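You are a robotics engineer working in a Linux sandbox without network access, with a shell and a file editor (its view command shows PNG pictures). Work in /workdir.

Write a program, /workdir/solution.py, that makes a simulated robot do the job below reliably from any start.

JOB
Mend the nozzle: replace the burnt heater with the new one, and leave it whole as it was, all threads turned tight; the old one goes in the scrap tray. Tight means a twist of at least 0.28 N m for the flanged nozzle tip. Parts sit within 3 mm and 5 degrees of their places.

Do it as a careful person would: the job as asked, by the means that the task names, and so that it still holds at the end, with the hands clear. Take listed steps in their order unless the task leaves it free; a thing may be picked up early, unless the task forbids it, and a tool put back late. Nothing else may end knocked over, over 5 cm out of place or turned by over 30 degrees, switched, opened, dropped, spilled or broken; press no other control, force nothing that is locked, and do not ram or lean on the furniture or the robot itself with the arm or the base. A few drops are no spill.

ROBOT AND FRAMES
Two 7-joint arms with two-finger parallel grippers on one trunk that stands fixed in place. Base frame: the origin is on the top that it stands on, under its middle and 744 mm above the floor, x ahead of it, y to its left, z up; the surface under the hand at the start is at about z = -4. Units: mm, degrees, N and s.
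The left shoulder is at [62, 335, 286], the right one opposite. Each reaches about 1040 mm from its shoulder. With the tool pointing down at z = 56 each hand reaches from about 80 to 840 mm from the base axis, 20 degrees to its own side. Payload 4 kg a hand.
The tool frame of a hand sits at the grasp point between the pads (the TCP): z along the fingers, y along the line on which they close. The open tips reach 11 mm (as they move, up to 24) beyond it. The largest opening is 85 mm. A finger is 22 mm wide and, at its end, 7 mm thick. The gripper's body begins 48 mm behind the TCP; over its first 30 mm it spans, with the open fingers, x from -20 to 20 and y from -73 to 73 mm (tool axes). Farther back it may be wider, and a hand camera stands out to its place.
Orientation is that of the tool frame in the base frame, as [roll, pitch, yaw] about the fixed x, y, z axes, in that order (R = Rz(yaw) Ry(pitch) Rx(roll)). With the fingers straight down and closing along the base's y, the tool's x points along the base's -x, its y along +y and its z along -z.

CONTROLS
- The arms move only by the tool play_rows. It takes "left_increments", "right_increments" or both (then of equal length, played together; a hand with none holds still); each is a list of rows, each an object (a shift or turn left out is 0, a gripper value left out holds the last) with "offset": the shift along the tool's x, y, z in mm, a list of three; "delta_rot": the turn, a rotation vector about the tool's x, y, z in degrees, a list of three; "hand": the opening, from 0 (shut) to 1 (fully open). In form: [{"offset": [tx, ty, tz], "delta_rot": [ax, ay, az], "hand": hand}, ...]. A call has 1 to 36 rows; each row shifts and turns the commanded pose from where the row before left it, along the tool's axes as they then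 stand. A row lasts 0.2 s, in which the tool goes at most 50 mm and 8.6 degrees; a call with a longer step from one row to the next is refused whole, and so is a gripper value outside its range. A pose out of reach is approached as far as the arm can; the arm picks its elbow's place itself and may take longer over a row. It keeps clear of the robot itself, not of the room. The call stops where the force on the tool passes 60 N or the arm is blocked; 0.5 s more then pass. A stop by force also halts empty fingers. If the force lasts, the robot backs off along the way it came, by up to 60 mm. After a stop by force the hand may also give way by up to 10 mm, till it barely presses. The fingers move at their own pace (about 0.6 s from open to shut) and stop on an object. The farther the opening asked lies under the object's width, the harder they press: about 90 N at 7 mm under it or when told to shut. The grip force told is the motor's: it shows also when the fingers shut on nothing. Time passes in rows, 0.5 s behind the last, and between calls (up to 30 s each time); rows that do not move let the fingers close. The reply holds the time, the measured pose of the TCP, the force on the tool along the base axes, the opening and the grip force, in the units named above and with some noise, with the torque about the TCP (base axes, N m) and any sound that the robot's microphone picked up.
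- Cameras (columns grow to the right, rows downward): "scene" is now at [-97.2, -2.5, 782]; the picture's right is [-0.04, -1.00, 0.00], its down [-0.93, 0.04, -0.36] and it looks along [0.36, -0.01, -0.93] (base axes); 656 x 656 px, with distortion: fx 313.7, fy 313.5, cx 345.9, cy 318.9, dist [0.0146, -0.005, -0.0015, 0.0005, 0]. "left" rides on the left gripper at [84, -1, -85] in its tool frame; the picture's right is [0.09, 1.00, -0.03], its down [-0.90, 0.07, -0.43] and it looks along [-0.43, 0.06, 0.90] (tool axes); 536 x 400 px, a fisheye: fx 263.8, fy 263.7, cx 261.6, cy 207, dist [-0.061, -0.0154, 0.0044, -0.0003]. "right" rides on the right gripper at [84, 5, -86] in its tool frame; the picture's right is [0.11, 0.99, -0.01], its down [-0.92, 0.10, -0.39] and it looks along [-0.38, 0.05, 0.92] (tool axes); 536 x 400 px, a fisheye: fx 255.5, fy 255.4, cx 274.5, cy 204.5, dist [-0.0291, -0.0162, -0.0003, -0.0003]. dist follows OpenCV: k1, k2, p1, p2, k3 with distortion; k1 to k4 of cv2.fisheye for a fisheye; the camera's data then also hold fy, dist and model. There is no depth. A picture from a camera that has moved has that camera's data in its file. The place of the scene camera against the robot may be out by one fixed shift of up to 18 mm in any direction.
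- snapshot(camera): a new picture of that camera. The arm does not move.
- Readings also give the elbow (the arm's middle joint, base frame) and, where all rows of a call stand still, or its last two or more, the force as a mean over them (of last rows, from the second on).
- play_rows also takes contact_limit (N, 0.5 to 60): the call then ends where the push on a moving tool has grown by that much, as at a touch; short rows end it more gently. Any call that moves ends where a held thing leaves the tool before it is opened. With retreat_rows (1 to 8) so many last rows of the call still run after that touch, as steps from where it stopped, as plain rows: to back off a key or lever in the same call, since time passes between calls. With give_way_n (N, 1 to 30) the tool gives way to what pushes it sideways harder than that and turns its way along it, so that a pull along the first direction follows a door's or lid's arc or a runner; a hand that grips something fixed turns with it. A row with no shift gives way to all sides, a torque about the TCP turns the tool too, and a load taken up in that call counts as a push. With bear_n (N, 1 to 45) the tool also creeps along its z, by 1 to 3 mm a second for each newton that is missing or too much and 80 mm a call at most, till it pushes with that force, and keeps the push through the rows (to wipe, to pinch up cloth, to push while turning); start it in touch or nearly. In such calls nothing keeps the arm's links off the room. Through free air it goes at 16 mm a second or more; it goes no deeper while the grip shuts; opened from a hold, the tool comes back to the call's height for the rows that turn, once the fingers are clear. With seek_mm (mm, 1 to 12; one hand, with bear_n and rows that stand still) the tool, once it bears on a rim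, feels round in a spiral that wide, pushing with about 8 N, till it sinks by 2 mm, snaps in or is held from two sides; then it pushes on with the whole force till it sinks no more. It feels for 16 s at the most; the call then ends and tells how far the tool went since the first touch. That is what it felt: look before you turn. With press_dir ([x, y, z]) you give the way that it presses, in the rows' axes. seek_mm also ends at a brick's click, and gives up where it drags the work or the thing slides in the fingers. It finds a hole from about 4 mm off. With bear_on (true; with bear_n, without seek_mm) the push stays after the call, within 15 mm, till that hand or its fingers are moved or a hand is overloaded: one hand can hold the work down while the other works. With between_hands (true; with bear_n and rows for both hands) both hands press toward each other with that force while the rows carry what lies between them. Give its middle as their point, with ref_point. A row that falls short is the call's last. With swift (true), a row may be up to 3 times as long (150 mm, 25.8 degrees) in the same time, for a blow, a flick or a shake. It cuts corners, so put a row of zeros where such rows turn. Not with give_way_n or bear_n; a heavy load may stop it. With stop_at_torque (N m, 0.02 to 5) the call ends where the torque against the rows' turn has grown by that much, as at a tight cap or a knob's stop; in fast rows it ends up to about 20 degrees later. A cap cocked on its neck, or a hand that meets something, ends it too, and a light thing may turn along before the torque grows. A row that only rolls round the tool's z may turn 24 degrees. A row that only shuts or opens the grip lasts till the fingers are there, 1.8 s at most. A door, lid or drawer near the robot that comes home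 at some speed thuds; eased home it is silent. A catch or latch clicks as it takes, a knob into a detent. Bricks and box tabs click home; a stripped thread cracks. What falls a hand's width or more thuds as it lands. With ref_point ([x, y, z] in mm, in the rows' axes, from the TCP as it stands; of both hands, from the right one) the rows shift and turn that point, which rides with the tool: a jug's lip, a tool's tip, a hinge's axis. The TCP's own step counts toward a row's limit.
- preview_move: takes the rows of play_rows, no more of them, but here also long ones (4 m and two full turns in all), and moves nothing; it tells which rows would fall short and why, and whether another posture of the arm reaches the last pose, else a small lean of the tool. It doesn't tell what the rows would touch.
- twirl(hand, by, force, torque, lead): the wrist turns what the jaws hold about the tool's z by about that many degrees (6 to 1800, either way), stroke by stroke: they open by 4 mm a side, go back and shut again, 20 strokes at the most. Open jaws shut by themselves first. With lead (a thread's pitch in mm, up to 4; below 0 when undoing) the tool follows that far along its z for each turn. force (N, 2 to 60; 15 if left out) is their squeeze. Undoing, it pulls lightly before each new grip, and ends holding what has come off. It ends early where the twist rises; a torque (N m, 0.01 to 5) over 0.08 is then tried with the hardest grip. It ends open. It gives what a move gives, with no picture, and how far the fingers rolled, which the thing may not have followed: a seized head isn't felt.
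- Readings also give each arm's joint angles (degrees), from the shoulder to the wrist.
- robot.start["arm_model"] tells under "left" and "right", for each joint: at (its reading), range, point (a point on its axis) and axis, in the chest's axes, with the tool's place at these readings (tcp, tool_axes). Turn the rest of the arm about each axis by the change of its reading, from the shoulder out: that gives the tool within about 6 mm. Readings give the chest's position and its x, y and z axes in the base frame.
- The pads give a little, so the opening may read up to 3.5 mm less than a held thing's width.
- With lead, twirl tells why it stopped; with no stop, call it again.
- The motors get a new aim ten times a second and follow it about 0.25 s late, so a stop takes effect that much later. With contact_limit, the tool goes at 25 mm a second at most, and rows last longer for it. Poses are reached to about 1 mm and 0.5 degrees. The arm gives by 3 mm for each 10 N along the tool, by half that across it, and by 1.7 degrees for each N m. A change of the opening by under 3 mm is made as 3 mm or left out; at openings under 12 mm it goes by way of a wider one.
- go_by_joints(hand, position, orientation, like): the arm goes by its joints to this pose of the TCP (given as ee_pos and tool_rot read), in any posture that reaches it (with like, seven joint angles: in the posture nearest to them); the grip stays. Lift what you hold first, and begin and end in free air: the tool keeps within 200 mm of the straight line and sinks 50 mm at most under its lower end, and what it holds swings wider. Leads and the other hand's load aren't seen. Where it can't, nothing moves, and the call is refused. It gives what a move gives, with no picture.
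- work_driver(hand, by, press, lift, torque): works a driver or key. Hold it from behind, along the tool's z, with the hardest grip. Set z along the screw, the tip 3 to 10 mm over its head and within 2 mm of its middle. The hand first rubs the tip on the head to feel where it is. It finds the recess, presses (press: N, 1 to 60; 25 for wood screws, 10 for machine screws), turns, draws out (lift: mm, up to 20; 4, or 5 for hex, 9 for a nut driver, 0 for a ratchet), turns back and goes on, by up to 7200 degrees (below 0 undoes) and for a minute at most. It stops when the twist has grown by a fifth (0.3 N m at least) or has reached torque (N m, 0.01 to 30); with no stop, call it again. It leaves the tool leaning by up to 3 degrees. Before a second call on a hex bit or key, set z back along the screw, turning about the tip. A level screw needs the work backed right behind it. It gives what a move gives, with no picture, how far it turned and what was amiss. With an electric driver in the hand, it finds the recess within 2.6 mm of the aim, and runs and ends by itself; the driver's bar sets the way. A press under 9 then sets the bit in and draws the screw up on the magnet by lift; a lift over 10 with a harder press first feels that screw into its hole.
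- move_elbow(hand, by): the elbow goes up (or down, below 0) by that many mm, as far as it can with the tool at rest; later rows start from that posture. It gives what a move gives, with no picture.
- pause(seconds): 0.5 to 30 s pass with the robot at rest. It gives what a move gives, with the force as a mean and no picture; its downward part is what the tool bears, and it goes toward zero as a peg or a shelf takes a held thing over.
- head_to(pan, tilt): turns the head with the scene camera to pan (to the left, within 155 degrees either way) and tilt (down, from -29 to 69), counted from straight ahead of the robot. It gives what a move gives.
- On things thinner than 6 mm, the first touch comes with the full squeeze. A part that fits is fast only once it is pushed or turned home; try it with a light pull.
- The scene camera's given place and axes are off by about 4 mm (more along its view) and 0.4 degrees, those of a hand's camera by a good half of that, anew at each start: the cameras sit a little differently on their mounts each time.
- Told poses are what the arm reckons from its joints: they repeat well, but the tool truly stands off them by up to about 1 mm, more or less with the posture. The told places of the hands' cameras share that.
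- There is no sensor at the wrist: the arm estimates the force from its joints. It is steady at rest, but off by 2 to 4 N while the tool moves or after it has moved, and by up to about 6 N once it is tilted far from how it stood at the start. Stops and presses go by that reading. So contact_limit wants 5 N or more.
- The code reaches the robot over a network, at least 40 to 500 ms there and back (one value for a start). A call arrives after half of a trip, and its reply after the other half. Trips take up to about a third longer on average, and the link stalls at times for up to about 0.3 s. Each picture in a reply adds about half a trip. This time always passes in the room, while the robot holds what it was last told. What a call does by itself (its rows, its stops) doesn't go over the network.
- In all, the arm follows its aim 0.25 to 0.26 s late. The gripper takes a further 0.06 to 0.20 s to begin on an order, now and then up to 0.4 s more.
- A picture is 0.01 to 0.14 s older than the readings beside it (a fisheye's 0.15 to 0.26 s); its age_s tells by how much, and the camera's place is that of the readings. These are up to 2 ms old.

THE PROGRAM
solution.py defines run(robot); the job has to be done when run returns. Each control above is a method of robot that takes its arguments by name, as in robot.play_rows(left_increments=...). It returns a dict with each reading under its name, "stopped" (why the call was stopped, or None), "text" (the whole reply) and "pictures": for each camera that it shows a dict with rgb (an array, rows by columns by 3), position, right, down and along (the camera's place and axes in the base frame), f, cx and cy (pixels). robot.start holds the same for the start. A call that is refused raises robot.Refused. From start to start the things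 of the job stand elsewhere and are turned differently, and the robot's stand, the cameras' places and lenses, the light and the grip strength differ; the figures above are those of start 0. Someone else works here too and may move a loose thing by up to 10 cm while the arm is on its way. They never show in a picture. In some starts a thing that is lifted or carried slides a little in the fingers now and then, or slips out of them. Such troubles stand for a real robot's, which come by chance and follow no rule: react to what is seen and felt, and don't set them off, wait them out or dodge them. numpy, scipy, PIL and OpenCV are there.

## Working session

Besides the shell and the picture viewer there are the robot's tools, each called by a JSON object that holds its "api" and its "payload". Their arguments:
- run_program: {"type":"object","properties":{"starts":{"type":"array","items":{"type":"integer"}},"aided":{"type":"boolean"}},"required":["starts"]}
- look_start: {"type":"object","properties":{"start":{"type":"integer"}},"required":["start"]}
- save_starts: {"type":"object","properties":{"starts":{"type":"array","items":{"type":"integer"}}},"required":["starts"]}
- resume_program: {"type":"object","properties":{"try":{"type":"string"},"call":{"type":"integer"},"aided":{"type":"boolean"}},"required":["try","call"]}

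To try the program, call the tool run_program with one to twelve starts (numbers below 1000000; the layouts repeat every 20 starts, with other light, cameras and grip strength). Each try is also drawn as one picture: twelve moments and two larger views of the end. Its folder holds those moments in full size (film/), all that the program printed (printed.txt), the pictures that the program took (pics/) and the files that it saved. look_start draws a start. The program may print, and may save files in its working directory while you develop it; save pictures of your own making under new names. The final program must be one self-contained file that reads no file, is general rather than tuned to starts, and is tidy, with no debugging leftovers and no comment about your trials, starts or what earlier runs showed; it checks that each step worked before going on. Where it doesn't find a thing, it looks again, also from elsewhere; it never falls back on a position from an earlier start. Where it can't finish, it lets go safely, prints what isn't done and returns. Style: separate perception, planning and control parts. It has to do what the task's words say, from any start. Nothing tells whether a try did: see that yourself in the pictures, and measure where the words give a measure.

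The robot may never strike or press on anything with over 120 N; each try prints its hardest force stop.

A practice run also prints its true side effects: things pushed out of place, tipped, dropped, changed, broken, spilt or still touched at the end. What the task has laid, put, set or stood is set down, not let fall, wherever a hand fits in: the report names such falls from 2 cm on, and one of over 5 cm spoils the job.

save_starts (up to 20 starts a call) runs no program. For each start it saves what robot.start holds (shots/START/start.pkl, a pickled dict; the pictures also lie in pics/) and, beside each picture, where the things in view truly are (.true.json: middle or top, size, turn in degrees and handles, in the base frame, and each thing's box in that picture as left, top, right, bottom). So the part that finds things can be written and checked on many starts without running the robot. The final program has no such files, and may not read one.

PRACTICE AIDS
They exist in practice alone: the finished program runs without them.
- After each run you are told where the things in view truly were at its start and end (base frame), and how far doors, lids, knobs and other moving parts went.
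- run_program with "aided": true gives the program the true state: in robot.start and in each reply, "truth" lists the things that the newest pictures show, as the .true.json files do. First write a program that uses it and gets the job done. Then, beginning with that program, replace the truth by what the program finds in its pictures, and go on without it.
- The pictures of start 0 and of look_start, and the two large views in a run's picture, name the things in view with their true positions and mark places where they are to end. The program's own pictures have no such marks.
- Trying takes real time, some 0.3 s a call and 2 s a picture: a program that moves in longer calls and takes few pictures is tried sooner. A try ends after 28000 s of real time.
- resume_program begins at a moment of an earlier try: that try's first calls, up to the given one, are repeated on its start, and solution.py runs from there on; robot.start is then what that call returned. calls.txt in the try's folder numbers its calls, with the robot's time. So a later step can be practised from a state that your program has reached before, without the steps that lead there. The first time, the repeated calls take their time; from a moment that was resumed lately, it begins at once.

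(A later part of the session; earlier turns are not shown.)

```bash
cd /workdir; cat src/a_* src/b_* src/c_*
```

```text
"""Mend the nozzle: swap the burnt heater for the new one and screw the tip tight again.

The file has four parts: geometry, perception, planning and control. Lengths are in mm,
angles in degrees, and places in the robot's base frame unless a name says otherwise.
"""
import copy
import functools
import itertools
from collections import namedtuple

import cv2
import numpy as np
from scipy import linalg, ndimage
from scipy.spatial import KDTree
from scipy.spatial.transform import Rotation

# ======================================================================================
# Geometry
# ======================================================================================

UP = np.array([0.0, 0.0, 1.0])


def wrap(angle, period=360):
    return (angle + period / 2) % period - period / 2


def heading(angle):
    angle = np.radians(angle)
    return np.stack([np.cos(angle), np.sin(angle), np.zeros_like(angle)], -1)


def azimuth(vector):
    return np.degrees(np.arctan2(vector[1], vector[0]))


def unit(vectors):
    return vectors / (np.linalg.norm(vectors, axis=-1, keepdims=True) + 1e-12)


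def span(vectors):
    """Horizontal length."""
    return np.hypot(vectors[..., 0], vectors[..., 1])


def at_height(point, z):
    return np.array([point[0], point[1], z], float)


def turn(vector):
    return Rotation.from_rotvec(vector, degrees=True).as_matrix()


def attitude(direction, lean=0.0, spin=0.0):
    """Axes of a thing whose z leans toward `direction` and which is spun about that z."""
    return Rotation.from_euler("ZYZ", [direction, lean, spin], degrees=True).as_matrix()


def grid(xs, ys, zs):
    return np.stack(np.meshgrid(xs, ys, zs, indexing="ij"), -1).astype(float)


def stations(start, end, gap=2.5):
    """Evenly spread points between two ends, the ends left out."""
    count = max(1, round(np.linalg.norm(end - start) / gap))
    return start + (np.arange(count)[:, None] + 0.5) / count * (end - start)


class Lathe:
    """A round solid, given by rows of (radius, height) from the bottom up."""

    def __init__(self, profile, bore=0.0, at=(0, 0), drawn=True):
        self.profile = np.array(profile, float)
        self.bore, self.at, self.drawn = bore, at_height(at, 0), drawn
        rims = [self.profile[0], self.profile[-1]]
        rims += [(bore, z) for _, z in rims if bore]
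        points, tangents = [], []
        for radius, z in rims:
            angles = np.linspace(0, 360, max(8, round(radius * 2.5)), endpoint=False)
            points.append(radius * heading(angles) + z * UP)
            tangents.append(heading(angles + 90))
        self.rims = np.vstack(points), np.vstack(tangents)
        self.wall = np.array([[*point, *unit(high - low)[::-1] * [1, -1]]
                              for low, high in zip(self.profile, self.profile[1:])
                              for point in stations(low, high)])

    def edges(self, eye):
        """Points and tangents of the rims and of the outline as seen from `eye`."""
        if not self.drawn:
            return np.empty((0, 3)), np.empty((0, 3))
        eye = eye - self.at
        radius, z, outward, upward = self.wall.T
        cosine = (outward * radius + upward * (z - eye[2])) / (outward * span(eye) + 1e-9)
        grazed = np.abs(cosine) < 1
        radius, z, outward, upward = np.tile(self.wall[grazed], (2, 1)).T[:, :, None]
        half = np.degrees(np.arccos(cosine[grazed]))
        out = heading(azimuth(eye) + np.r_[half, -half])
        points = radius * out + z * UP
        tangents = unit(np.cross(outward * out + upward * UP, eye - points))
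        return np.vstack([self.rims[0], points]) + self.at, np.vstack([self.rims[1], tangents])

    def contains(self, points, margin):
        radius, z = span(points - self.at), points[..., 2]
        outer = np.interp(z, self.profile[:, 1], self.profile[:, 0])
        return ((z > self.profile[0, 1] - margin) & (z < self.profile[-1, 1] + margin)
                & (radius < outer + margin) & (radius >= self.bore - margin))


class Prism:
    """An upright solid with a convex plan, its corners given counter-clockwise."""

    def __init__(self, corners, bottom, top):
        self.corners = np.array([at_height(corner, 0) for corner in corners])
        self.bottom, self.top = bottom, top
        following = np.roll(self.corners, -1, 0)
        self.normals = np.cross(unit(following - self.corners), UP)
        self.offsets = (self.normals * self.corners).sum(1)
        lines = [(a + z * UP, b + z * UP) for a, b in zip(self.corners, following) for z in (bottom, top)]
        lines += [(a + bottom * UP, a + top * UP) for a in self.corners]
        rows = np.array([[point, unit(b - a)] for a, b in lines for point in stations(a, b)])
        self.lines = rows[:, 0], rows[:, 1]

    def edges(self, eye):
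        return self.lines

    def contains(self, points, margin):
        z = points[..., 2]
        return ((z > self.bottom - margin) & (z < self.top + margin)
                & (points @ self.normals.T < self.offsets + margin).all(-1))


def box(x, y, z):
    return Prism([(x[0], y[0]), (x[1], y[0]), (x[1], y[1]), (x[0], y[1])], *z)


def hexagon(flats, z):
    """A hexagon with a corner toward x, so with flats toward y."""
    return Prism(flats / np.sqrt(3) * heading(np.arange(0, 360, 60)), *z)


def cylinder(radius, z, **more):
    return Lathe([(radius, z[0]), (radius, z[1])], **more)


class Body(namedtuple("Body", "solids place axes scale")):
    """A group of solids, placed in the room."""

    def to_room(self, points):
        return self.place + self.scale * points @ self.axes.T

    def to_own(self, points):
        return (points - self.place) @ self.axes / self.scale

    def moved(self, shift, rotation=(0, 0, 0)):
        return self._replace(place=self.place + shift, axes=turn(rotation) @ self.axes)

    def contains(self, points, margin=0.0):
        own = self.to_own(points)
        return np.any([solid.contains(own, margin) for solid in self.solids], 0)

    def hides(self, points, eye):
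        steps = np.geomspace(1.2, 140, 26)[:, None]
        return self.contains(points[:, None] + unit(eye - points)[:, None] * steps, -0.3).any(1)

    def edges(self, eye):
        """Points and tangents, in the body's own axes, of its edges as seen from `eye`."""
        found = [solid.edges(self.to_own(eye)) for solid in self.solids]
        return np.vstack([points for points, _ in found]), np.vstack([tangents for _, tangents in found])

    @property
    def outline(self):
        return self.to_room(self.edges(self.place + 1000 * heading(self.direction + 90))[0])

    @property
    def bottom(self):
        return self.outline[:, 2].min()

    @property
    def lean(self):
        return np.degrees(np.arccos(np.clip(self.axes[2, 2], -1, 1)))

    @property
    def direction(self):
        """Where its top leans to."""
        return azimuth(self.axes[:, 2])

    @property
    def facing(self):
        """Where its x points to."""
        return azimuth(self.axes[:, 0])

    def resting_on(self, level):
        return self.moved((level - self.bottom) * UP)


class Pose(namedtuple("Pose", "place yaw tilt")):
    """A hand's pose: the TCP, the side on which its camera is, and the wrist's lean to that side."""

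    @property
    def axes(self):
        (ahead, left, _), (level, steep, _) = heading(self.yaw), heading(self.tilt)
        return np.array([[level * ahead, left, -steep * ahead],
                         [level * left, -ahead, -steep * left],
                         [-steep, 0, -level]])

    def to_room(self, points):
        return self.place + points @ self.axes.T

    def to_own(self, points):
        return (points - self.place) @ self.axes

    def raised(self, height):
        return self._replace(place=self.place + height * UP)

    def holding(self, body):
        """The body in the hand's own axes."""
        return body._replace(place=self.to_own(body.place), axes=self.axes.T @ body.axes)

    def carrying(self, held):
        """A body given in the hand's own axes, placed in the room."""
        return held._replace(place=self.to_room(held.place), axes=self.axes @ held.axes)

    def lean_of(self, body):
        """How far a body's top leans toward the camera's side."""
        return np.degrees(np.arctan2(body.axes[:, 2] @ heading(self.yaw), body.axes[2, 2]))


def finger_length(opening):
    """How far the fingertips reach beyond the TCP."""
    return np.sqrt(57 ** 2 - (opening / 2 - 5.5) ** 2) - 33


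# Nominal shapes; their common scale is measured at the start. A loose part has its origin
# on its axis, near its middle. The heater's terminal block and the plate's front lie toward x.
HEATER = (cylinder(19.1, (-19.3, 19.3), bore=15.0),
          box((18, 29.7), (-8.7, 8.7), (-10.8, 10.8)),
          box((-26.3, -18), (1.6, 4.3), (-17.2, 17.2)),
          box((-26.3, -18), (-4.3, -1.6), (-17.2, 17.2)))
COLLAR = (cylinder(21.2, (-5.9, 5.2), bore=15.3),)
FLANGE = cylinder(18.6, (-10, -7.5))
DOME = Lathe([(11.4, 8), (11.4, 13), (10.9, 17), (9, 21), (5.7, 24.2), (1.3, 26)])
TIP = (cylinder(6, (-20, -10)), FLANGE, hexagon(26.8, (-7.5, 8)), DOME)
TIP_LEAN = 38
ROUND_TIP = (FLANGE, cylinder(15.3, (-7.5, 8), drawn=False), DOME)
PLATE = box((-38.9, 38.9), (-58.5, 58.5), (0, 9.9))
BARREL = (PLATE,
          cylinder(3.8, (9.9, 10.4), at=(0, 47.2)),
          cylinder(3.8, (9.9, 10.4), at=(0, -47.2)),
          cylinder(26, (9.9, 25)),
          hexagon(47, (25, 43.5)),
          cylinder(14.5, (43.5, 93.6), bore=6.5))
REST = (box((-22, 22), (-36, 36), (0, 15)),
        cylinder(3.4, (15, 15.5), at=(0, 29)),
        cylinder(3.4, (15, 15.5), at=(0, -29)),
        cylinder(6.7, (13, 15)))
REST_OFFSET = np.array([-60.0, 125.0, 0.0])


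# ======================================================================================
# Perception
# ======================================================================================

class View:
    """One picture with its camera model, its edges and its colour cues."""

    def __init__(self, picture, pose=None, opening=85.0):
        self.eye = np.array(picture["position"], float)
        left, _, right = np.linalg.svd([picture["right"], picture["down"], picture["along"]])
        self.axes = left @ right
        self.focal = np.array([picture["f"], picture.get("fy", picture["f"])])
        self.centre = np.array([picture["cx"], picture["cy"]])
        self.distortion = np.array(picture.get("dist", [0] * 5), float)
        self.fisheye = picture.get("model") == "fisheye"
        self.pose, self.opening = pose, opening
        self.rgb = cv2.GaussianBlur(np.asarray(picture["rgb"], np.float32), (0, 0), 0.7)
        self.size = np.array(self.rgb.shape[1::-1])
        self.radius = np.inf
        if self.fisheye:
            rows, columns = np.nonzero(self.rgb.max(2) > 45)
            self.radius = np.percentile(np.hypot(columns - self.centre[0], rows - self.centre[1]), 99.5) - 4
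        light = np.sqrt(cv2.GaussianBlur(self.rgb.mean(2), (0, 0), 6) / 128 + 0.1)[..., None]
        self.slopes = np.stack([cv2.Sobel(self.rgb, -1, *way) / 8 / light for way in ((1, 0), (0, 1))], -1)
        dx, dy = self.slopes[..., 0], self.slopes[..., 1]
        # The edges' direction as a doubled angle, of length near 1 on any clear edge.
        self.lines = (np.stack([dx * dx - dy * dy, 2 * dx * dy], -1).mean(2)
                      / ((dx * dx + dy * dy).mean(2) + 6 ** 2)[..., None])
        self.red, self.yellow, self.bright = self.colours_against_table()

    def colours_against_table(self):
        """How much redder, yellower and brighter than the green table each pixel is (log ratios)."""
        tone = np.log(cv2.GaussianBlur(self.rgb, (0, 0), 0.8) + 10)
        points = grid(np.arange(0, 650, 15), np.arange(-450, 451, 15), [0])
        samples = self.sample(tone, self.project(points[self.shows(points)]))
        green = samples[samples[:, 1] - samples[:, 0] > 0.09]
        tone -= np.median(green if len(green) else tone.reshape(-1, 3), axis=0)
        return tone[..., 0] - tone[..., 1], tone[..., 1] - tone[..., 2], tone[..., 0].copy()

    def corrected(self, error):
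        """The same view with the camera shifted and turned in its own axes."""
        view = copy.copy(self)
        view.eye, view.axes = self.eye + error[:3] @ self.axes, turn(error[3:]) @ self.axes
        return view

    def project(self, points):
        own, k = (points - self.eye) @ self.axes.T, self.distortion
        if self.fisheye:
            radius = span(own) + 1e-9
            angle = np.minimum(np.arctan2(radius, own[..., 2]), 1.5)
            flat = own[..., :2] * (angle * np.polyval([*k[3::-1], 1], angle ** 2) / radius)[..., None]
        else:
            x, y = np.clip(np.moveaxis(own[..., :2], -1, 0) / np.maximum(own[..., 2], 1), -1.7, 1.7)
            square = x * x + y * y
            gain = np.polyval([k[4], k[1], k[0], 1], square)
            flat = np.stack([x * gain + 2 * k[2] * x * y + k[3] * (square + 2 * x * x),
                             y * gain + k[2] * (square + 2 * y * y) + 2 * k[3] * x * y], -1)
        return flat * self.focal + self.centre

    def shows(self, points):
        """Which points fall in the picture and are not behind the camera's own gripper."""
        pixels = self.project(points)
        shown = ((pixels > 2) & (pixels < self.size - 3)).all(-1) & (span(pixels - self.centre) < self.radius)
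        if self.pose is not None:
            eye, own = self.pose.to_own(self.eye), self.pose.to_own(points)
            for face in (20, 12, -12):
                share = (eye[0] - face) / np.maximum(eye[0] - own[..., 0], 1e-6)
                _, y, z = np.moveaxis(eye + (own - eye) * share[..., None], -1, 0)
                beside = np.abs(y) - self.opening / 2
                length = finger_length(self.opening) + 2 - z
                finger = (beside > -1.5) & (beside < 13 + 0.8 * length) & (length > (0 if face < 20 else 25))
                shown &= ~((share < 1) & (finger | (z < -36)))
        return shown

    def sample(self, image, pixels):
        """Values of an image of this view's size at any array of pixel places."""
        flat = pixels.reshape(-1, 2).astype(np.float32)
        table = np.pad(flat, ((0, 1024 - len(flat) % 1024), (0, 0))).reshape(-1, 1024, 2)
        values = cv2.remap(image.reshape(*image.shape[:2], -1), table, None, cv2.INTER_LINEAR)
        return values.reshape(len(table) * 1024, -1)[:len(flat)].reshape(pixels.shape[:-1] + image.shape[2:])

    def trace(self, body, others=()):
        """The body's visible edge points (own axes), their pixels and their normals in the picture."""
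        own, tangents = body.edges(self.eye)
        points = body.to_room(own)
        seen = self.shows(points)
        for hider in (body, *others):
            seen[seen] = ~hider.hides(points[seen], self.eye)
        pixels = self.project(points[seen])
        along = self.project(body.to_room(own + tangents)[seen]) - pixels
        clear = span(along) > 0.3 * self.focal[0] / np.linalg.norm(points[seen] - self.eye, axis=1)
        return own[seen][clear], pixels[clear], unit(along[clear])[:, ::-1] * [1, -1]

    def snap(self, pixels, normals, reach):
        """For each pixel, the distance along its normal to the likeliest edge, and that edge's weight."""
        steps = np.arange(-reach - 0.5, reach + 0.75, 0.5)
        slopes = self.sample(self.slopes, pixels[:, None] + normals[:, None] * steps[:, None])
        across = (np.einsum("nsck,nk->nsc", slopes, normals) ** 2).mean(-1)
        whole = (slopes ** 2).sum(-1).mean(-1)
        strength = np.sqrt(across)
        before, middle, after = strength[:, :-2], strength[:, 1:-1], strength[:, 2:]
        peak = (middle >= before) & (middle > after) & (across > 0.75 * whole)[:, 1:-1]
        merit = peak * np.sqrt(middle) * np.exp(-0.7 * (steps[1:-1] / reach) ** 2)
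        best = np.arange(len(pixels)), merit.argmax(1)
        fine = 0.25 * (before - after)[best] / np.minimum((before + after - 2 * middle)[best], -1e-6)
        weight = peak[best] * middle[best] ** 2 / (middle[best] ** 2 + 3.5 ** 2)
        return steps[1:-1][best[1]] + np.clip(fine, -0.5, 0.5), weight

    def agreement(self, pixels, normals):
        """How well each pixel lies on an edge with its normal, from 0 to 1."""
        offset, weight = self.snap(pixels, normals, 1.5)
        return weight * np.exp(-0.5 * offset ** 2)


def fit_edges(views, build, spread, others=(), reaches=(5, 3, 2, 2), camera_spread=()):
    """Find the numbers for which the bodies made by `build` lie on the edges in the views.

    Each number starts at zero and is held near it by its `spread`. With `camera_spread`, six
    more numbers give the error in the mounting of the camera that took the views.
    """
    count, spread = len(spread), np.r_[spread, camera_spread]

    def unpack(x):
        numbers = x * spread
        return build(numbers[:count]), [view.corrected(numbers[count:]) if len(camera_spread) else view
                                        for view in views]

    def misfit(x):
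        bodies, cameras = unpack(x)
        return np.concatenate([((cameras[v].project(bodies[b].to_room(own)) - target) * normals).sum(1)
                               for v, b, own, target, normals in matches])

    x = np.zeros(len(spread))
    for reach in reaches:
        bodies, cameras = unpack(x)
        matches, weights = [], []
        for (v, view), (b, body) in itertools.product(enumerate(cameras), enumerate(bodies)):
            own, pixels, normals = view.trace(body, [*bodies[:b], *bodies[b + 1:], *others])
            offset, weight = view.snap(pixels, normals, reach)
            matches.append((v, b, own, pixels + normals * offset[:, None], normals))
            weights.extend(weight)
        error = misfit(x)
        slope = np.array([(misfit(x + 0.01 * nudge) - error) / 0.01 for nudge in np.eye(len(x))])
        step, tolerance = np.zeros(len(x)), reach
        for _ in range(6):
            weighted = slope * weights / (1 + ((error + step @ slope) / tolerance) ** 2)
            step = np.linalg.solve(weighted @ slope.T + 2 * np.eye(len(x)), -weighted @ error - 2 * x)
            tolerance = max(0.6 * tolerance, 0.3 * reach)
        x = x + step
    return x * spread
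```

```bash
cd /workdir; cat src/d_* src/e_* src/f_*
```

```text
def edge_support(views, body, others=()):
    """The share of a body's visible edges that the pictures confirm, and how many points that rests on."""
    found = np.concatenate([view.agreement(*view.trace(body, others)[1:]) for view in views])
    return found.sum() / (len(found) + 10), len(found)


def own_support(views, body, others):
    """Like `edge_support`, but for the worst confirmed direction, and without edges that other bodies explain."""
    total, count = 0, 10
    others = [other for other in others if span(other.place - body.place) < 130]
    for view in views:
        _, pixels, normals = view.trace(body, others)
        explained = np.vstack([np.zeros(2), *(view.trace(other, others)[1] for other in others)])
        own = KDTree(explained).query(pixels)[0] > 2.2
        pixels, normals = pixels[own], normals[own]
        confirmed = (normals.T * view.agreement(pixels, normals)) @ normals
        total += len(pixels) * linalg.eigvalsh(confirmed, normals.T @ normals + np.eye(2))[0]
        count += len(pixels)
    return total / count


def ramp(values, low, high):
    return np.clip((values - low) / (high - low), 0, 1)


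def steel(view):
    return (ramp(view.bright, 0.05, 0.45) * ramp(view.red, 0.06, 0.16) * ramp(view.red, 0.7, 0.55)
            * ramp(view.yellow, 0.25, 0.1))


def brass(view):
    return ramp(view.yellow, 0.08, 0.35) * ramp(view.red, 0.12, 0.28) * ramp(view.red, 0.95, 0.75)


def soot(view):
    return ramp(view.bright, -0.3, -0.7) * ramp(view.red, 0.1, 0.2) * ramp(view.red, 1.0, 0.8)


def scarlet(view):
    return ramp(view.red, 0.6, 0.8) * ramp(view.yellow, 0.35, 0.2)


def bare_table(view):
    """Where the picture surely shows the green table or the green floor beyond it."""
    green = ((view.red < 0.09) & (view.red > -0.25) & (np.abs(view.yellow - 0.12) < 0.28) & (view.bright > -1.1)
             & ((view.slopes ** 2).sum(-1).mean(-1) < 36))
    labels, _ = ndimage.label(ndimage.binary_erosion(ndimage.median_filter(green, 3)))
    return ((labels > 0) & (np.bincount(labels.ravel())[labels] > 1500)).astype(np.float32)


def from_above(views, cue, points, refine=lambda plan: plan):
    """A cue on a level grid of points: its mean over the views that show each point."""
    total, count = 0, 0
    for view in views:
        shown = view.shows(points)
        total = total + shown * refine(shown * view.sample(cue(view), view.project(points)))
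        count = count + shown
    return total / np.maximum(count, min(2, len(views)))


def blobs(size):
    """A filter that answers to spots of about this many cells in radius."""
    def refine(plan):
        spot = ndimage.gaussian_filter(plan, 0.7 * size) - 1.2 * ndimage.gaussian_filter(plan, 2 * size)
        return np.sqrt(np.maximum(spot, 0))
    return refine


def peaks(score, apart, count):
    """Indices of the highest local maxima."""
    found = np.argwhere((score == ndimage.maximum_filter(score, apart)) & (score > 0))
    return sorted(map(tuple, found), key=lambda index: -score[index])[:count]


class Station:
    """The bolted barrel on its plate, and the rest for the tip beside it."""

    def __init__(self, place, front, scale):
        self.place, self.front, self.scale, self.table = place, front, scale, place[2]
        self.barrel = Body(BARREL, place, attitude(front), scale)
        self.rest = Body(REST, place + self.barrel.axes @ REST_OFFSET, self.barrel.axes, 1.0)
        self.heater, self.collar, self.tip = (
            Body(solids, place + height * scale * UP, self.barrel.axes, scale)
            for solids, height in ((HEATER, 63.1), (COLLAR, 88.6), (TIP, 104.5)))
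        self.loose_tip = self.tip.moved(4 * UP)
        self.rested_tip = self.tip._replace(place=self.rest.place + (15.5 + 10 * scale) * UP)
        self.whole = [self.barrel, self.rest, self.heater, self.collar, self.tip._replace(solids=ROUND_TIP)]

    def changed(self, by):
        return Station(self.place + by[:3], self.front + by[3], self.scale + by[4])

    def fitted(self, views, reaches, height_spread=8.0):
        """This station fitted to views of one hand's camera, and that camera's mounting error."""
        numbers = fit_edges(views, lambda by: self.changed(by).whole, [8, 8, height_spread, 5, 0.04],
                            reaches=reaches, camera_spread=CAMERA_SPREAD)
        return self.changed(numbers), numbers[5:]


CAMERA_SPREAD = (1.5, 1.5, 3, 0.25, 0.25, 0.25)


def find_station(views, hand_views):
    """Find the brass collar with the white rest at its side. None if the edges confirm no such pair."""
    cell = 5
    points = grid(np.arange(-50, 850, cell), np.arange(-600, 600, cell), [0])[:, :, 0]
    collar = from_above(views, brass, points + 85 * UP, blobs(22 / cell))
    rest = from_above(views, steel, points + 10 * UP, blobs(25 / cell))
    plate = from_above(hand_views, lambda view: (1 - bare_table(view)) * ramp(view.bright, 0.35, 0.2), points + 5 * UP)
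    rim = grid([-1, 0, 1], [-1, -0.5, 0.5, 1], [0]).reshape(-1, 3)[[0, 1, 2, 3, 4, 7, 8, 9, 10, 11]]

    def at_offset(plan, offset):
        return np.roll(plan, -np.round(offset[:2] / cell).astype(int), (0, 1))

    fronts, scores = np.arange(0, 360, 3), []
    for axes in map(attitude, fronts):
        contrast = np.mean([at_offset(plate, axes @ (way * [28, 48, 0])) - at_offset(plate, axes @ (way * [55, 75, 0]))
                            for way in rim], 0)
        scores.append(collar * at_offset(rest, axes @ REST_OFFSET) * np.maximum(contrast, 0))
    best, best_support = None, 0.3
    for k, i, j in peaks(np.array(scores), (5, 9, 9), 4):
        station, error = Station(points[i, j] - 4 * UP, fronts[k], 1.0).fitted(hand_views, (8, 6, 4, 3, 2, 2))
        corrected = [view.corrected(error) for view in hand_views]
        support = min(edge_support(corrected, body, station.whole)[0] * gain
                      for body, gain in ((station.rest, 1), (station.barrel._replace(solids=[PLATE]), 1.5)))
        if support > best_support:
            best, best_support = station, support
    return best


def tray_body(place, angle, sides):
    x, y = np.array(sides) / 2
    walls = [box(*plan, (0, 31)) for plan in (((-x, 5 - x), (-y, y)), ((x - 5, x), (-y, y)),
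                                              ((-x, x), (-y, 5 - y)), ((-x, x), (y - 5, y)))]
    return Body((box((-x, x), (-y, y), (0, 4)), *walls), place, attitude(angle), 1.0)


def find_tray(views, table):
    """The red tray, or None if it is not seen whole."""
    cell = 3
    points = grid(np.arange(-150, 950, cell), np.arange(-650, 650, cell), [table + 22])[:, :, 0]
    labels, _ = ndimage.label(ndimage.binary_fill_holes(from_above(views, scarlet, points) > 0.55))
    sizes = np.bincount(labels.ravel())
    for label in np.argsort(-sizes[1:])[:3] + 1:
        middle, sides, angle = cv2.minAreaRect(points[labels == label][:, :2].astype(np.float32))
        if 95 < min(sides) < 150 and 135 < max(sides) < 200 and sizes[label] * cell ** 2 > 0.7 * np.prod(sides):
            return tray_body(at_height(middle, table), angle, np.array(sides) - 4)
    return None


class HeightMap:
    """How high things reach over each cell of the table: all that no view has seen past."""

    CELL = 8
    CORNER = np.array([-260, -700])
    POINTS = grid(np.arange(-260, 1000, CELL), np.arange(-700, 700, CELL), [0])[:, :, 0]

    def __init__(self, table):
        self.levels = table + np.arange(8, 300, 12)
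        self.voxels = self.POINTS[:, :, None] + self.levels[:, None] * UP
        self.filled = np.ones(self.voxels.shape[:3], bool)

    def carve(self, view):
        points = self.voxels[self.filled]
        self.filled[self.filled] = ~(view.shows(points) & (view.sample(bare_table(view), view.project(points)) > 0.9))

    def forget(self, body):
        """Take out a thing whose true shape is known."""
        points = body.outline
        rim = cv2.convexHull(np.round((points[:, :2] - self.CORNER) / self.CELL).astype(np.int32)[:, ::-1].copy())
        under = cv2.fillConvexPoly(np.zeros(self.filled.shape[:2], np.uint8), rim, 1)
        self.filled[under > 0] &= self.levels > self.levels[0] + 157
        self.filled[ndimage.binary_dilation(under, iterations=3)] &= self.levels > points[:, 2].max() + 25

    def heights(self, table):
        """Few views reach the highest cells, so these count only where something lies under them."""
        kept = self.filled.copy()
        for k in np.flatnonzero(self.levels > self.levels[0] + 187):
            kept[:, :, k] &= ndimage.maximum_filter(kept[:, :, k - 2:k].any(2), 3)
        return np.where(kept, self.levels + 6, table).max(2).astype(np.float32)


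class Relief:
    """Heights over the table on a fine grid."""

    CELL = 2

    def __init__(self, coarse, bodies, margin=0):
        fine = HeightMap.CELL // self.CELL
        self.corner = HeightMap.CORNER - (HeightMap.CELL - self.CELL) / 2
        self.heights = np.kron(coarse, np.ones((fine, fine), np.float32))
        for body in bodies:
            for solid in body.solids:
                points = body._replace(solids=[solid]).outline
                rim = cv2.convexHull(self.cells(points)[:, ::-1].copy())
                under = cv2.fillConvexPoly(np.zeros(self.heights.shape, np.uint8), rim, 1)
                under = cv2.polylines(under, [rim], True, 1, 1 + 2 * margin // self.CELL) > 0
                self.heights[under] = np.maximum(self.heights[under], points[:, 2].max())

    def cells(self, points):
        cells = np.round((points[..., :2] - self.corner) / self.CELL).astype(np.int32)
        return np.clip(cells, 0, np.array(self.heights.shape, np.int32) - 1)

    def __call__(self, points):
        cells = self.cells(points)
        return self.heights[cells[..., 0], cells[..., 1]]


def silhouettes(view, bodies):
    mask = np.zeros(view.rgb.shape[:2], np.uint8)
    for body in bodies:
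        for solid in body.solids:
            points = body.to_room(solid.edges(body.to_own(view.eye))[0])
            if view.shows(points).any():
                cv2.fillConvexPoly(mask, cv2.convexHull(view.project(points).round().astype(np.int32)), 1)
    return mask


class Part:
    """A loose part: its look, the (lean, spin) pairs in which it can lie, and where it is thought to be."""

    def __init__(self, name, solids, cue, stances, symmetry):
        self.name, self.solids, self.cue, self.stances, self.symmetry = name, solids, cue, stances, symmetry
        self.body = None


def make_parts():
    heater = [(0, 0), (90, 71), (90, 95), (90, 120)]
    tip = [(0, 0), (107, 0), (107, 30), (TIP_LEAN, 0), (TIP_LEAN, 30)]
    return (Part("nozzle tip", TIP, steel, tip, 60),
            Part("retaining collar", COLLAR, brass, [(0, 0), (90, 0)], 0),
            Part("burnt heater", HEATER, soot, heater, 360),
            Part("new heater", HEATER, steel, heater, 360))


def best_views(views, spot, others, count):
    """The nearest views that show a spot unhidden."""
    around = spot + grid([-20, 20], [-20, 20], [0]).reshape(-1, 3)

    def merit(view):
        seen = view.shows(around) & ~np.any([other.hides(around, view.eye) for other in others], 0)
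        return seen.mean() ** 2 * unit(view.eye - spot)[2] / np.linalg.norm(view.eye - spot)
    return [view for view in sorted(views, key=merit, reverse=True)[:count] if merit(view) > 0]


def spots_like(part, views, middle, radius, others):
    """Places round `middle` where the views show a small patch of the part's colour, the likeliest first."""
    cell = 4
    steps = np.arange(-radius - 40, radius + 41, cell)
    points = middle + grid(steps, steps, [0])[:, :, 0]

    def cue(view):
        return part.cue(view) * ~ndimage.binary_dilation(silhouettes(view, others), iterations=2)

    def small_patches(plan):
        wide = ndimage.uniform_filter((plan > 0.25).astype(float), 60 // cell) > 0.7
        return blobs(19 / cell)(plan * ~ndimage.maximum_filter(wide, 72 // cell))
    score = from_above(views, cue, points, small_patches) * (span(points - middle) < radius)
    return [points[index] for index in peaks(score, 9, 8) if score[index] > 0.05]


def sweep(part, stances, views, spot, level, scale):
    """Try the part in these stances and in all turns round a spot; the bodies that meet most edges."""
    shifts = grid(np.arange(-28, 29, 2), np.arange(-28, 29, 2), [0]).reshape(-1, 3)
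    found = []
    for lean, spin in stances:
        tried = []
        for direction in range(0, 360 if lean else part.symmetry or 1, 15):
            body = Body(part.solids, spot, attitude(direction, lean, spin), scale).resting_on(level)
            score, count = np.zeros(len(shifts)), 1
            for view in views:
                _, pixels, normals = (values[::2] for values in view.trace(body))
                doubled = np.c_[normals[:, 0] ** 2 - normals[:, 1] ** 2, 2 * normals[:, 0] * normals[:, 1]]
                moves = view.project(body.place + shifts) - view.project(body.place)
                score += np.einsum("snk,nk->s", view.sample(view.lines, pixels + moves[:, None]), doubled)
                count += len(pixels)
            tried.append((score.max() / count ** 0.7, body.moved(shifts[score.argmax()])))
        scores = np.array([score for score, _ in tried])
        found += [tried[i] for i in np.flatnonzero(scores == ndimage.maximum_filter(scores, 5, mode="wrap"))]
    return [body for _, body in sorted(found, key=lambda pair: -pair[0])[:6]]


def refine(body, views, others, reaches=(3, 2, 2), firm=False):
    """Fit a body's pose to the edges. A `firm` body stands flat at the height given."""
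    spread = [4, 4, 0.3, 0.1, 0.1, 15] if firm else [4, 4, 2, 4, 4, 15]
    by = fit_edges(views, lambda by: [body.moved(by[:3], by[3:])], spread, others, reaches)
    return body.moved(by[:3], by[3:])


def likeness(part, body, views, others):
    """How well the views confirm the part at this pose, from 0 to 1.

    Its edges must be there, and its colour must show on it but not all round it.
    """
    on, around = [], []
    for view in views:
        tint = part.cue(view)
        _, pixels, normals = view.trace(body, others)
        on.extend(view.sample(tint, pixels[:, None] + normals[:, None] * np.array([[-2.0], [0.0], [2.0]])).max(1))
        ring = view.project(body.place + 36 * heading(np.arange(0, 360, 6)) @ view.axes)
        around.extend(view.sample(tint * (1 - silhouettes(view, others)), ring))
    return (own_support(views, body, others) * ramp(np.sum(on) / (len(on) + 1), 0.03, 0.2)
            * ramp(np.mean(around), 0.6, 0.15))


def find_in_hand(held, view, slides):
    """Where a held part sits now, in the hand's axes; it may have slid out by one of `slides` and swung."""
    pose = view.pose

    def slid(start, by):
        return pose.carrying(start.moved(by[:3], (0, by[3], 0)))

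    found = []
    for slide in slides:
        start = held.moved(slide * UP)
        body = slid(start, fit_edges([view], lambda by: [slid(start, by)], [0.3, 0.5, 1.5, 2], reaches=(4, 3, 2, 2)))
        found.append((edge_support([view], body)[0] - 0.004 * slide, pose.holding(body)))
    return max(found, key=lambda pair: pair[0])[1]


class Scene:
    """All that is known of the workplace."""

    SURE, LIKELY, POSSIBLE = 0.38, 0.25, 0.14

    def __init__(self, station, shoulders):
        self.station, self.tray = station, None
        self.tip, self.collar, self.old, self.new = self.parts = make_parts()
        self.tip.body, self.collar.body, self.old.body = station.tip, station.collar, station.heater
        self.map = HeightMap(station.table)
        posts = [cylinder(55, (0, 380), at=shoulder) for shoulder in shoulders]
        self.robot = Body((*posts, cylinder(58, (0, 120)), box((-190, 0), (-30, 30), (0, 700))),
                          np.zeros(3), np.eye(3), 1.0)

    def bodies(self, without=None):
        loose = [part.body for part in self.parts if part is not without and part.body is not None]
        return [self.station.barrel, self.station.rest, *loose]

    def reliefs(self, without=None):
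        """The heights of all things but one part: as they are, and with room to spare round them."""
        known = self.bodies(without) + ([self.tray] if self.tray else [])
        for body in self.bodies() + known[-1:]:
            self.map.forget(body)
        heights = self.map.heights(self.station.table)
        disc = cv2.getStructuringElement(cv2.MORPH_ELLIPSE, (7, 7))
        padded = np.maximum(cv2.dilate(heights, disc) - 20, cv2.dilate(heights, None))
        return Relief(heights, [*known, self.robot]), Relief(padded, [*known, self.robot], margin=3)

    def margin_in_tray(self, point):
        floor = self.tray.solids[0]
        return (floor.offsets - floor.normals @ self.tray.to_own(point)).min()

    def ground(self, point):
        """The height of what a part would lie on at this point."""
        barrel, rest = self.station.barrel, self.station.rest
        bases = [barrel._replace(solids=[PLATE]), rest] + ([self.tray] if self.tray else [])
        low = at_height(point, self.station.table + 2)
        return self.station.table + max(base.solids[0].top * base.scale * base.contains(low) for base in bases)

    def perches(self, part):
        """The ways in which a part can sit on the barrel or in the rest."""
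        station = self.station
        if part is self.tip:
            return [station.rested_tip, station.loose_tip]
        if part is self.collar:
            return [station.collar, station.collar.resting_on(station.heater.bottom)]
        return [station.heater]

    def settle(self, part, body, views):
        """Refine a guess; one that comes out nearly flat on the ground or a perch is made so."""
        others = self.bodies(part)
        body = refine(body, views, others)
        if body.lean > 90 and part is not self.tip:
            body = body._replace(axes=body.axes * [1, -1, -1])
        flat = body._replace(axes=attitude(body.facing))
        levels = [perch.bottom for perch in self.perches(part) if span(perch.place - body.place) < 3]
        for level in [*levels, self.ground(body.place)]:
            if body.lean < 4 and abs(flat.bottom - level) < 2:
                body = refine(flat.resting_on(level), views, others, (2, 2), firm=True)
                break
        return likeness(part, body, views, others), body

    def confirm(self, part, guess, views):
        """How well the views show the part at about the guessed pose, and its pose there."""
        spins = {0: [0], 60: [0, -20, 20], 360: [0, -7, 7]}[part.symmetry]
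        return max((self.settle(part, guess.moved(0, spin * guess.axes[:, 2]), views) for spin in spins),
                   key=lambda pair: pair[0])

    def identify(self, part, guess, views):
        """The part's pose from close views of a guess, or None. Where it was last seen, less proof will do."""
        score, body = self.confirm(part, guess, views)
        if score > self.SURE:
            return body
        found = [(score + 0.05 * (guess is part.body), body), *self.search(part, views, guess.place, 140)]
        score, body = max(found, key=lambda pair: pair[0])
        return body if score > self.LIKELY else None

    def search(self, part, views, middle, radius):
        """All sightings of the part round a place, as (likeness, body), the best first."""
        others, found = self.bodies(part), []
        middle = at_height(middle, self.station.table + {COLLAR: 12, TIP: 18, HEATER: 30}[part.solids])
        hiding = [body for body in others if body.solids is not BARREL] + [
            self.station.barrel._replace(solids=BARREL[3:])]
        places = [(spot, self.ground(spot), part.stances) for spot in spots_like(part, views, middle, radius, hiding)]
        places += [(perch.place, perch.bottom, part.stances[:1]) for perch in self.perches(part)
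                   if span(perch.place - middle) < radius
                   and not any(np.linalg.norm(other.place - perch.place) < 15 for other in others[2:])]
        for spot, level, stances in places:
            near = best_views(views, spot, others, 3)
            fits = [self.settle(part, guess, near)
                    for guess in sweep(part, stances, near, spot, level, self.station.scale)] if near else []
            found += sorted(fits, key=lambda pair: -pair[0])[:1]
        return sorted(found, key=lambda pair: -pair[0])
```

```bash
cd /workdir; cat src/g_*
```

```text
# ======================================================================================
# Planning
# ======================================================================================

class Arm:
    """The reach of one arm with its elbow up."""

    UPPER, FORE, HAND = 420, 314, 310

    def __init__(self, shoulder):
        self.shoulder = shoulder

    def wrist(self, pose):
        return pose.place - self.HAND * pose.axes[:, 2]

    def bearing(self, pose):
        return azimuth(self.wrist(pose) - self.shoulder)

    def elbow(self, pose):
        line = self.wrist(pose) - self.shoulder
        length = np.clip(np.linalg.norm(line), 200, self.UPPER + self.FORE - 1)
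        along = (self.UPPER ** 2 - self.FORE ** 2 + length ** 2) / (2 * length)
        line = unit(line)
        return self.shoulder + along * line + np.sqrt(self.UPPER ** 2 - along ** 2) * unit(UP - line * line[2])

    def wrist_angles(self, pose):
        """The forearm's twist, the wrist's bend and the hand's roll."""
        across, closing, along = pose.axes.T
        forearm = unit(self.wrist(pose) - self.elbow(pose))
        hinge = unit(np.cross(forearm, along))
        twist, bend = np.arccos(np.clip([hinge @ heading(self.bearing(pose) + 90), forearm @ along], -1, 1))
        return np.degrees([twist, bend, np.arctan2(hinge @ across, -hinge @ closing)])

    def unwound(self, pose, roll=None):
        """The pose with the yaw, of all that differ by full turns, that goes with the hand's roll."""
        near = self.bearing(pose) + (self.wrist_angles(pose)[2] if roll is None else roll)
        return pose._replace(yaw=near + wrap(pose.yaw - near))

    def strain(self, pose, lift=0):
        """Zero for a pose in easy reach; it grows toward the ends of the joints."""
        line = self.wrist(pose) - self.shoulder
        twist, bend, roll = self.wrist_angles(pose)
        excess = [4 * (265 - np.linalg.norm(line)), 4 * (np.linalg.norm(line + lift * UP) - 710),
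                  twist - 100, 4 * (bend - 106), 2 * (14 - bend), 2 * (abs(roll) - 135)]
        return np.maximum(excess, 0).sum()

    def underside(self, pose):
        elbow = self.elbow(pose)
        links = [stations(self.shoulder, elbow, 30), stations(elbow, self.wrist(pose), 30)]
        points = np.vstack(links) - 55 * UP
        return points[span(points - self.shoulder) > 130]


@functools.lru_cache(maxsize=None)
def hand_points(width, opening):
    """Points on the fingers, as they close from `opening` to `width`, the gripper and its camera."""
    end = finger_length(width)
    side = [grid([-11, -4, 4, 11], np.linspace(width / 2 + 2, opening / 2 + 7, 5), [end])]
    side += [grid([-half, 0, half], [opening / 2 + out - 7, opening / 2 + out], [end - back])
             for back, out, half in ((15, 9, 11), (35, 13, 13), (45, 22, 18), (58, 30, 20))]
    side += [grid([-21, -7, 7, 21], np.linspace(0, max(66, opening / 2 + 32), 7), [-48, -78])]
    side += [grid(np.arange(40, 106, 13), [0, 15, 30, 45], [-78, -130])]
    side += [heading(np.arange(0, 181, 22.5)) * radius + z * UP
             for radius, z in ((40, -80), (47, -140), (47, -200), (50, -260), (55, -330))]
    points = np.vstack([piece.reshape(-1, 3) for piece in side])
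    return np.vstack([points, points * [1, -1, 1]])


def between(start, goal, shift, angle):
    """Poses after `start` up to `goal`, in steps no longer than those given."""
    count = int(np.ceil(max(1, np.linalg.norm(goal.place - start.place) / shift,
                            np.hypot(goal.yaw - start.yaw, goal.tilt - start.tilt) / angle)))
    return [Pose(*(a + (b - a) * k / count for a, b in zip(start, goal))) for k in range(1, count + 1)]


# `lean` is the turn about the closing line that stands the part up, None if no such turn does.
# An `exact` grasp leaves the part's pose well enough known to thread it onto the barrel.
Grasp = namedtuple("Grasp", "cost pose width opening lean exact")
Move = namedtuple("Move", "cost grasp release perch")


class Planner:
    """Chooses poses and routes for one arm among all things but the part in question."""

    def __init__(self, arm, scene, part=None):
        self.arm, self.scene, self.part = arm, scene, part
        self.solid, self.padded = scene.reliefs(part)

    def cost(self, pose, width=85, opening=85, lift=90):
        """How awkward a pose is: by reach, and by how near the hand and the arm come to things."""
        points = np.vstack([pose.to_room(hand_points(round(width), round(opening))), self.arm.underside(pose)])
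        inside, near = (np.clip(relief(points) - points[:, 2], 0, 8) for relief in (self.solid, self.padded))
        return self.arm.strain(pose, lift) + 8 * inside.max() + 0.5 * inside.sum() + 2 * near.max() + 0.1 * near.sum()

    def route(self, start, goal, opening, held=None):
        """Corner poses of the lowest clear way from `start` to `goal`: up, across and down."""
        goal = self.arm.unwound(goal)
        points = hand_points(round(opening), round(opening))
        if held is not None:
            points = np.vstack([points, held.outline[::3]])
        middle = self.arm.unwound(Pose(self.scene.station.place + 150 * UP, (start.yaw + goal.yaw) / 2, 0))
        ways = [(0, []), (60, [middle])]
        ways += [(10, [start._replace(place=place), goal._replace(place=place)])
                 for place in np.linspace(start.place, goal.place, 3)]
        routes = []
        for extra, turning in ways:
            corners = [start, *turning, goal]
            passed = [pose for a, b in zip(corners, corners[1:]) for pose in between(a, b, 12, 6)]
            level = max(pose.place[2] + (self.padded(room) - room[:, 2]).max() + 14
                        for pose in passed for room in [pose.to_room(points)])
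            corners = [pose.raised(max(0, min(level, 400) - pose.place[2])) for pose in corners]
            strain = max(self.arm.strain(pose) for a, b in zip(corners, corners[1:]) for pose in between(a, b, 60, 30))
            routes.append((max(level, min(start.place[2], goal.place[2])) + extra + strain, [*corners, goal]))
        return min(routes, key=lambda pair: pair[0])[1]

    def overviews(self, middle, radius, height, count):
        """For each of several places on a ring, poses from which to look down, the best first."""
        bearing = azimuth(middle - self.arm.shoulder)
        for side in (np.arange(count) + 0.5) * 360 / count - 180:
            options = []
            for share, tilt, swing in itertools.product((1, 0.6, 0.2, -0.3), (0, -20, 20, -35), (0, -45, 45)):
                pose = Pose(at_height(middle + share * radius * heading(bearing + side), height),
                            bearing + np.clip(side + swing, -130, 130), tilt)
                options.append((self.cost(pose, lift=10) + 60 * (1 - share) + 0.5 * abs(tilt) + 0.1 * abs(swing), pose))
            yield ranked(options)

    def viewpoints(self, spot, start, earlier):
        """Poses for a close look at a spot, the best first; they keep away from `earlier` views of it."""
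        options = []
        for yaw, tilt, distance in itertools.product(range(0, 360, 20), (0, -20, 20, -40), (100, 150, 220)):
            pose = Pose(spot, yaw, tilt)
            pose = self.arm.unwound(pose._replace(place=pose.to_room(-distance * UP)))
            eye = pose.to_room(np.array([80, 0, -83]))
            sight = stations(spot, eye, 6)[8:]
            hidden = (self.solid(sight) > sight[:, 2]).any()
            alike = sum(max(0, 1 - np.linalg.norm(unit(eye - spot) - unit(view.eye - spot)) / 0.65) for view in earlier)
            options.append((self.cost(pose, lift=30) + 60 * hidden + 120 * alike + 0.6 * abs(tilt) + 0.2 * distance
                            + 0.02 * abs(pose.yaw - start.yaw), pose))
        return ranked(options)

    def grasp_yaws(self, body):
        """(yaw, extra cost, whether the grip is exact, whether the part can be stood up in it)."""
        exact = body.lean < 5
        if body.lean > 25:
            ways = [(body.direction + flip, 0, False, True) for flip in (0, 180)]
            return ways + [(body.direction + flip, 20, False, False) for flip in (90, 270) if body.solids is not TIP]
        if body.solids is HEATER:
            ways = [(body.facing + flip + off, 0.5 * abs(off), exact, True)
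                    for flip in (0, 180) for off in (0, -15, 15, -30, 30)]
            return ways + [(body.facing + flip, 20, False, True) for flip in (90, 270)]
        return [(yaw, abs(body.axes[:, 2] @ heading(yaw + 90)) * 100, exact, True)
                for yaw in body.facing + np.arange(0, 360, 60 if body.solids is TIP else 15)]

    @staticmethod
    def grip(body, yaw, tilt):
        """The hand's pose and the part's width for a grip, and by how much the ground shortens the hold."""
        pose = Pose(body.place, yaw, tilt)
        _, closing, along = pose.axes.T
        if body.solids is TIP:
            level, steep, _ = heading(pose.lean_of(body) - tilt)
            height, overlap, radius = (3 + 11 * abs(steep) + max(7 * level, -13 * level)) / body.scale - 7.5, 7, 13.4
        elif body.solids is COLLAR:
            height, overlap, radius = 1, 4.6, 21.6
        else:
            height, overlap, radius = (5.6, 15, 19.1) if body.lean < 25 else (0, 12, 19.1)
        end = body.to_room(height * UP) + overlap * along
        lack = max(0, body.bottom + 2 + 11 * abs(heading(tilt)[1]) - end[2])
        end = end + lack * UP
        sides = np.array([-radius, radius]) * body.scale
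        if body.solids is HEATER:
            x, y, z = pose._replace(place=end).to_own(body.outline).T
            sides = np.r_[sides, y[(np.abs(x) < 11) & (z < 0)]]
        width = np.ptp(sides)
        return pose._replace(place=end + closing * (sides.min() + width / 2) - along * finger_length(width)), width, lack

    def grasps(self):
        body, found = self.part.body, []
        if body.lean > 25:
            tilts = range(-70, 50, 10)
        elif body.solids is TIP and span(body.place - self.scene.station.place) < 10:
            tilts = [0]
        else:
            tilts = range(-40, 50, 10)
        for (yaw, extra, exact, rights), tilt in itertools.product(self.grasp_yaws(body), tilts):
            pose, width, lack = self.grip(body, yaw, tilt)
            cost, opening = min((self.cost(pose, width, width + room) + tight, width + room)
                                for room, tight in ((17, 0), (9, 10)))
            found.append(Grasp(cost + extra + 0.4 * abs(tilt) + tilt ** 2 / 120 + lack ** 2, pose, width, opening,
                               pose.lean_of(body) if rights else None, exact))
        return sorted(found, key=lambda grasp: grasp.cost)

    def free_spots(self):
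        """Roomy places on the table near the station; between things that stand on it, the table is sure to be."""
        scene, station = self.scene, self.scene.station
        steps = np.arange(-260, 261, 10)
        points = station.place + grid(steps, steps, [0])[:, :, 0]
        rooms = [ndimage.distance_transform_edt(self.solid.heights < station.table + height) * Relief.CELL
                 for height in (3, 60)]
        low, tall = (room[tuple(np.moveaxis(self.solid.cells(points), -1, 0))] for room in rooms)
        standing = np.vstack([body.outline[:, :2] for body in (*scene.bodies(), scene.tray, scene.robot)])
        hull = cv2.convexHull(standing.astype(np.float32))
        inside = np.array([[cv2.pointPolygonTest(hull, tuple(point[:2]), True) for point in row] for row in points])
        reach = span(points - self.arm.shoulder)
        cost = (3 * np.maximum(0, 62 - low) + 0.5 * np.maximum(0, 130 - tall) + np.maximum(0, 20 - inside)
                + 0.3 * np.maximum(0, np.abs(reach - 470) - 130) + 0.05 * span(points - station.place))
        return [(points[index], cost[index]) for index in peaks(1000 - cost, 7, 6)]

    def releases(self, grasp, spot, lean, facing):
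        """(cost, pose) of each way to set the part down on a spot with this lean or, with None, as it lay."""
        held = grasp.pose.holding(self.part.body)
        righted = 0 if lean is None else grasp.lean - np.copysign(lean, grasp.lean)
        pose = grasp.pose._replace(tilt=grasp.pose.tilt - righted)
        body = pose.carrying(held)
        target = spot + (body.place[2] - body.bottom) * UP
        for swing in range(0, 360, 20) if facing is None else [facing - body.facing]:
            turned = Pose(target, pose.yaw + swing, pose.tilt)
            turned = self.arm.unwound(turned._replace(place=turned.to_room(-held.place)))
            yield (self.cost(turned, grasp.width, grasp.opening) + turned.tilt ** 2 / 70
                   + 0.02 * abs(turned.yaw - self.arm.unwound(grasp.pose).yaw)), turned

    def moves(self, perch=None, to_tray=False, detour=0):
        """Ways to take the part toward its goal, the best first.

        The goal is a perch, the tray, or else any free spot. A part that cannot go straight there is
        first stood up: on a free spot or, if it is the tip, in its rest. One that lies on its side is
        turned so far that it settles on its foot or, failing that, is laid where there is more room.
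        """
        scene, body = self.scene, self.part.body
        grasps, spots, found = self.grasps(), self.free_spots(), []

        def add(usable, places, lean, extra, perch=None):
            facing = perch.facing if perch is not None and body.solids is HEATER else None
            for grasp, (spot, more) in itertools.product(usable if facing is not None else varied(usable), places):
                ways = sorted(self.releases(grasp, spot, lean, facing), key=lambda way: way[0])
                found.extend(Move(grasp.cost + cost + extra + more, grasp, pose, perch) for cost, pose in ways[:2])

        def add_perch(usable, perch, extra):
            add(usable, [(at_height(perch.place, perch.bottom), 0)], 0, extra, perch)

        righting = [grasp for grasp in grasps if grasp.lean is not None]
        if body.lean > 60:
            add(righting, spots, TIP_LEAN if body.solids is TIP else 20, 80 + detour)
        elif body.solids is TIP:
            add_perch(righting, scene.station.rested_tip, 80 + detour)
        else:
            add(righting, spots, 0, 80 + detour)
        if body.lean > 25:
            add(grasps, [(spot, cost) for spot, cost in spots if span(spot - body.place) > 40], None, 220 + detour)
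        if perch is not None:
            add_perch([grasp for grasp in righting if grasp.exact], perch, 0)
        elif to_tray:
            offsets = grid([-25, 0, 25], [-8, 0, 8], [4]).reshape(-1, 3)[::2]
            places = [(scene.tray.to_room(offset), 0.2 * span(offset)) for offset in offsets]
            add(grasps, places, 0 if body.lean < 25 else None, 0)
        return sorted(found, key=lambda move: move.cost)

    def strokes(self, body):
        """For turning the tip: the grip at a stroke's clockwise end and the stroke's length, the best first."""
        options = []
        for flat, length in itertools.product(range(0, 360, 60), (120, 60)):
            pose, width, _ = self.grip(body, body.facing + flat, 0)
            passed = [pose._replace(yaw=pose.yaw + more) for more in range(-30, length + 31, 15)]
            cost = max(self.cost(step, width, width + 17) for step in passed)
            roll = max(abs(self.arm.wrist_angles(step)[2]) for step in passed)
            options.append((cost + 0.1 * roll + 15 * (length < 120), (pose, length)))
        return ranked(options)


def ranked(options):
    return [option for _, option in sorted(options, key=lambda pair: pair[0])]


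def varied(grasps):
    """Of grasps sorted by cost, the best one for each angle at which the hand meets the part."""
    best = {}
    for grasp in grasps:
        best.setdefault((grasp.pose.tilt, None if grasp.lean is None else round(grasp.lean / 45)), grasp)
    return list(best.values())
```

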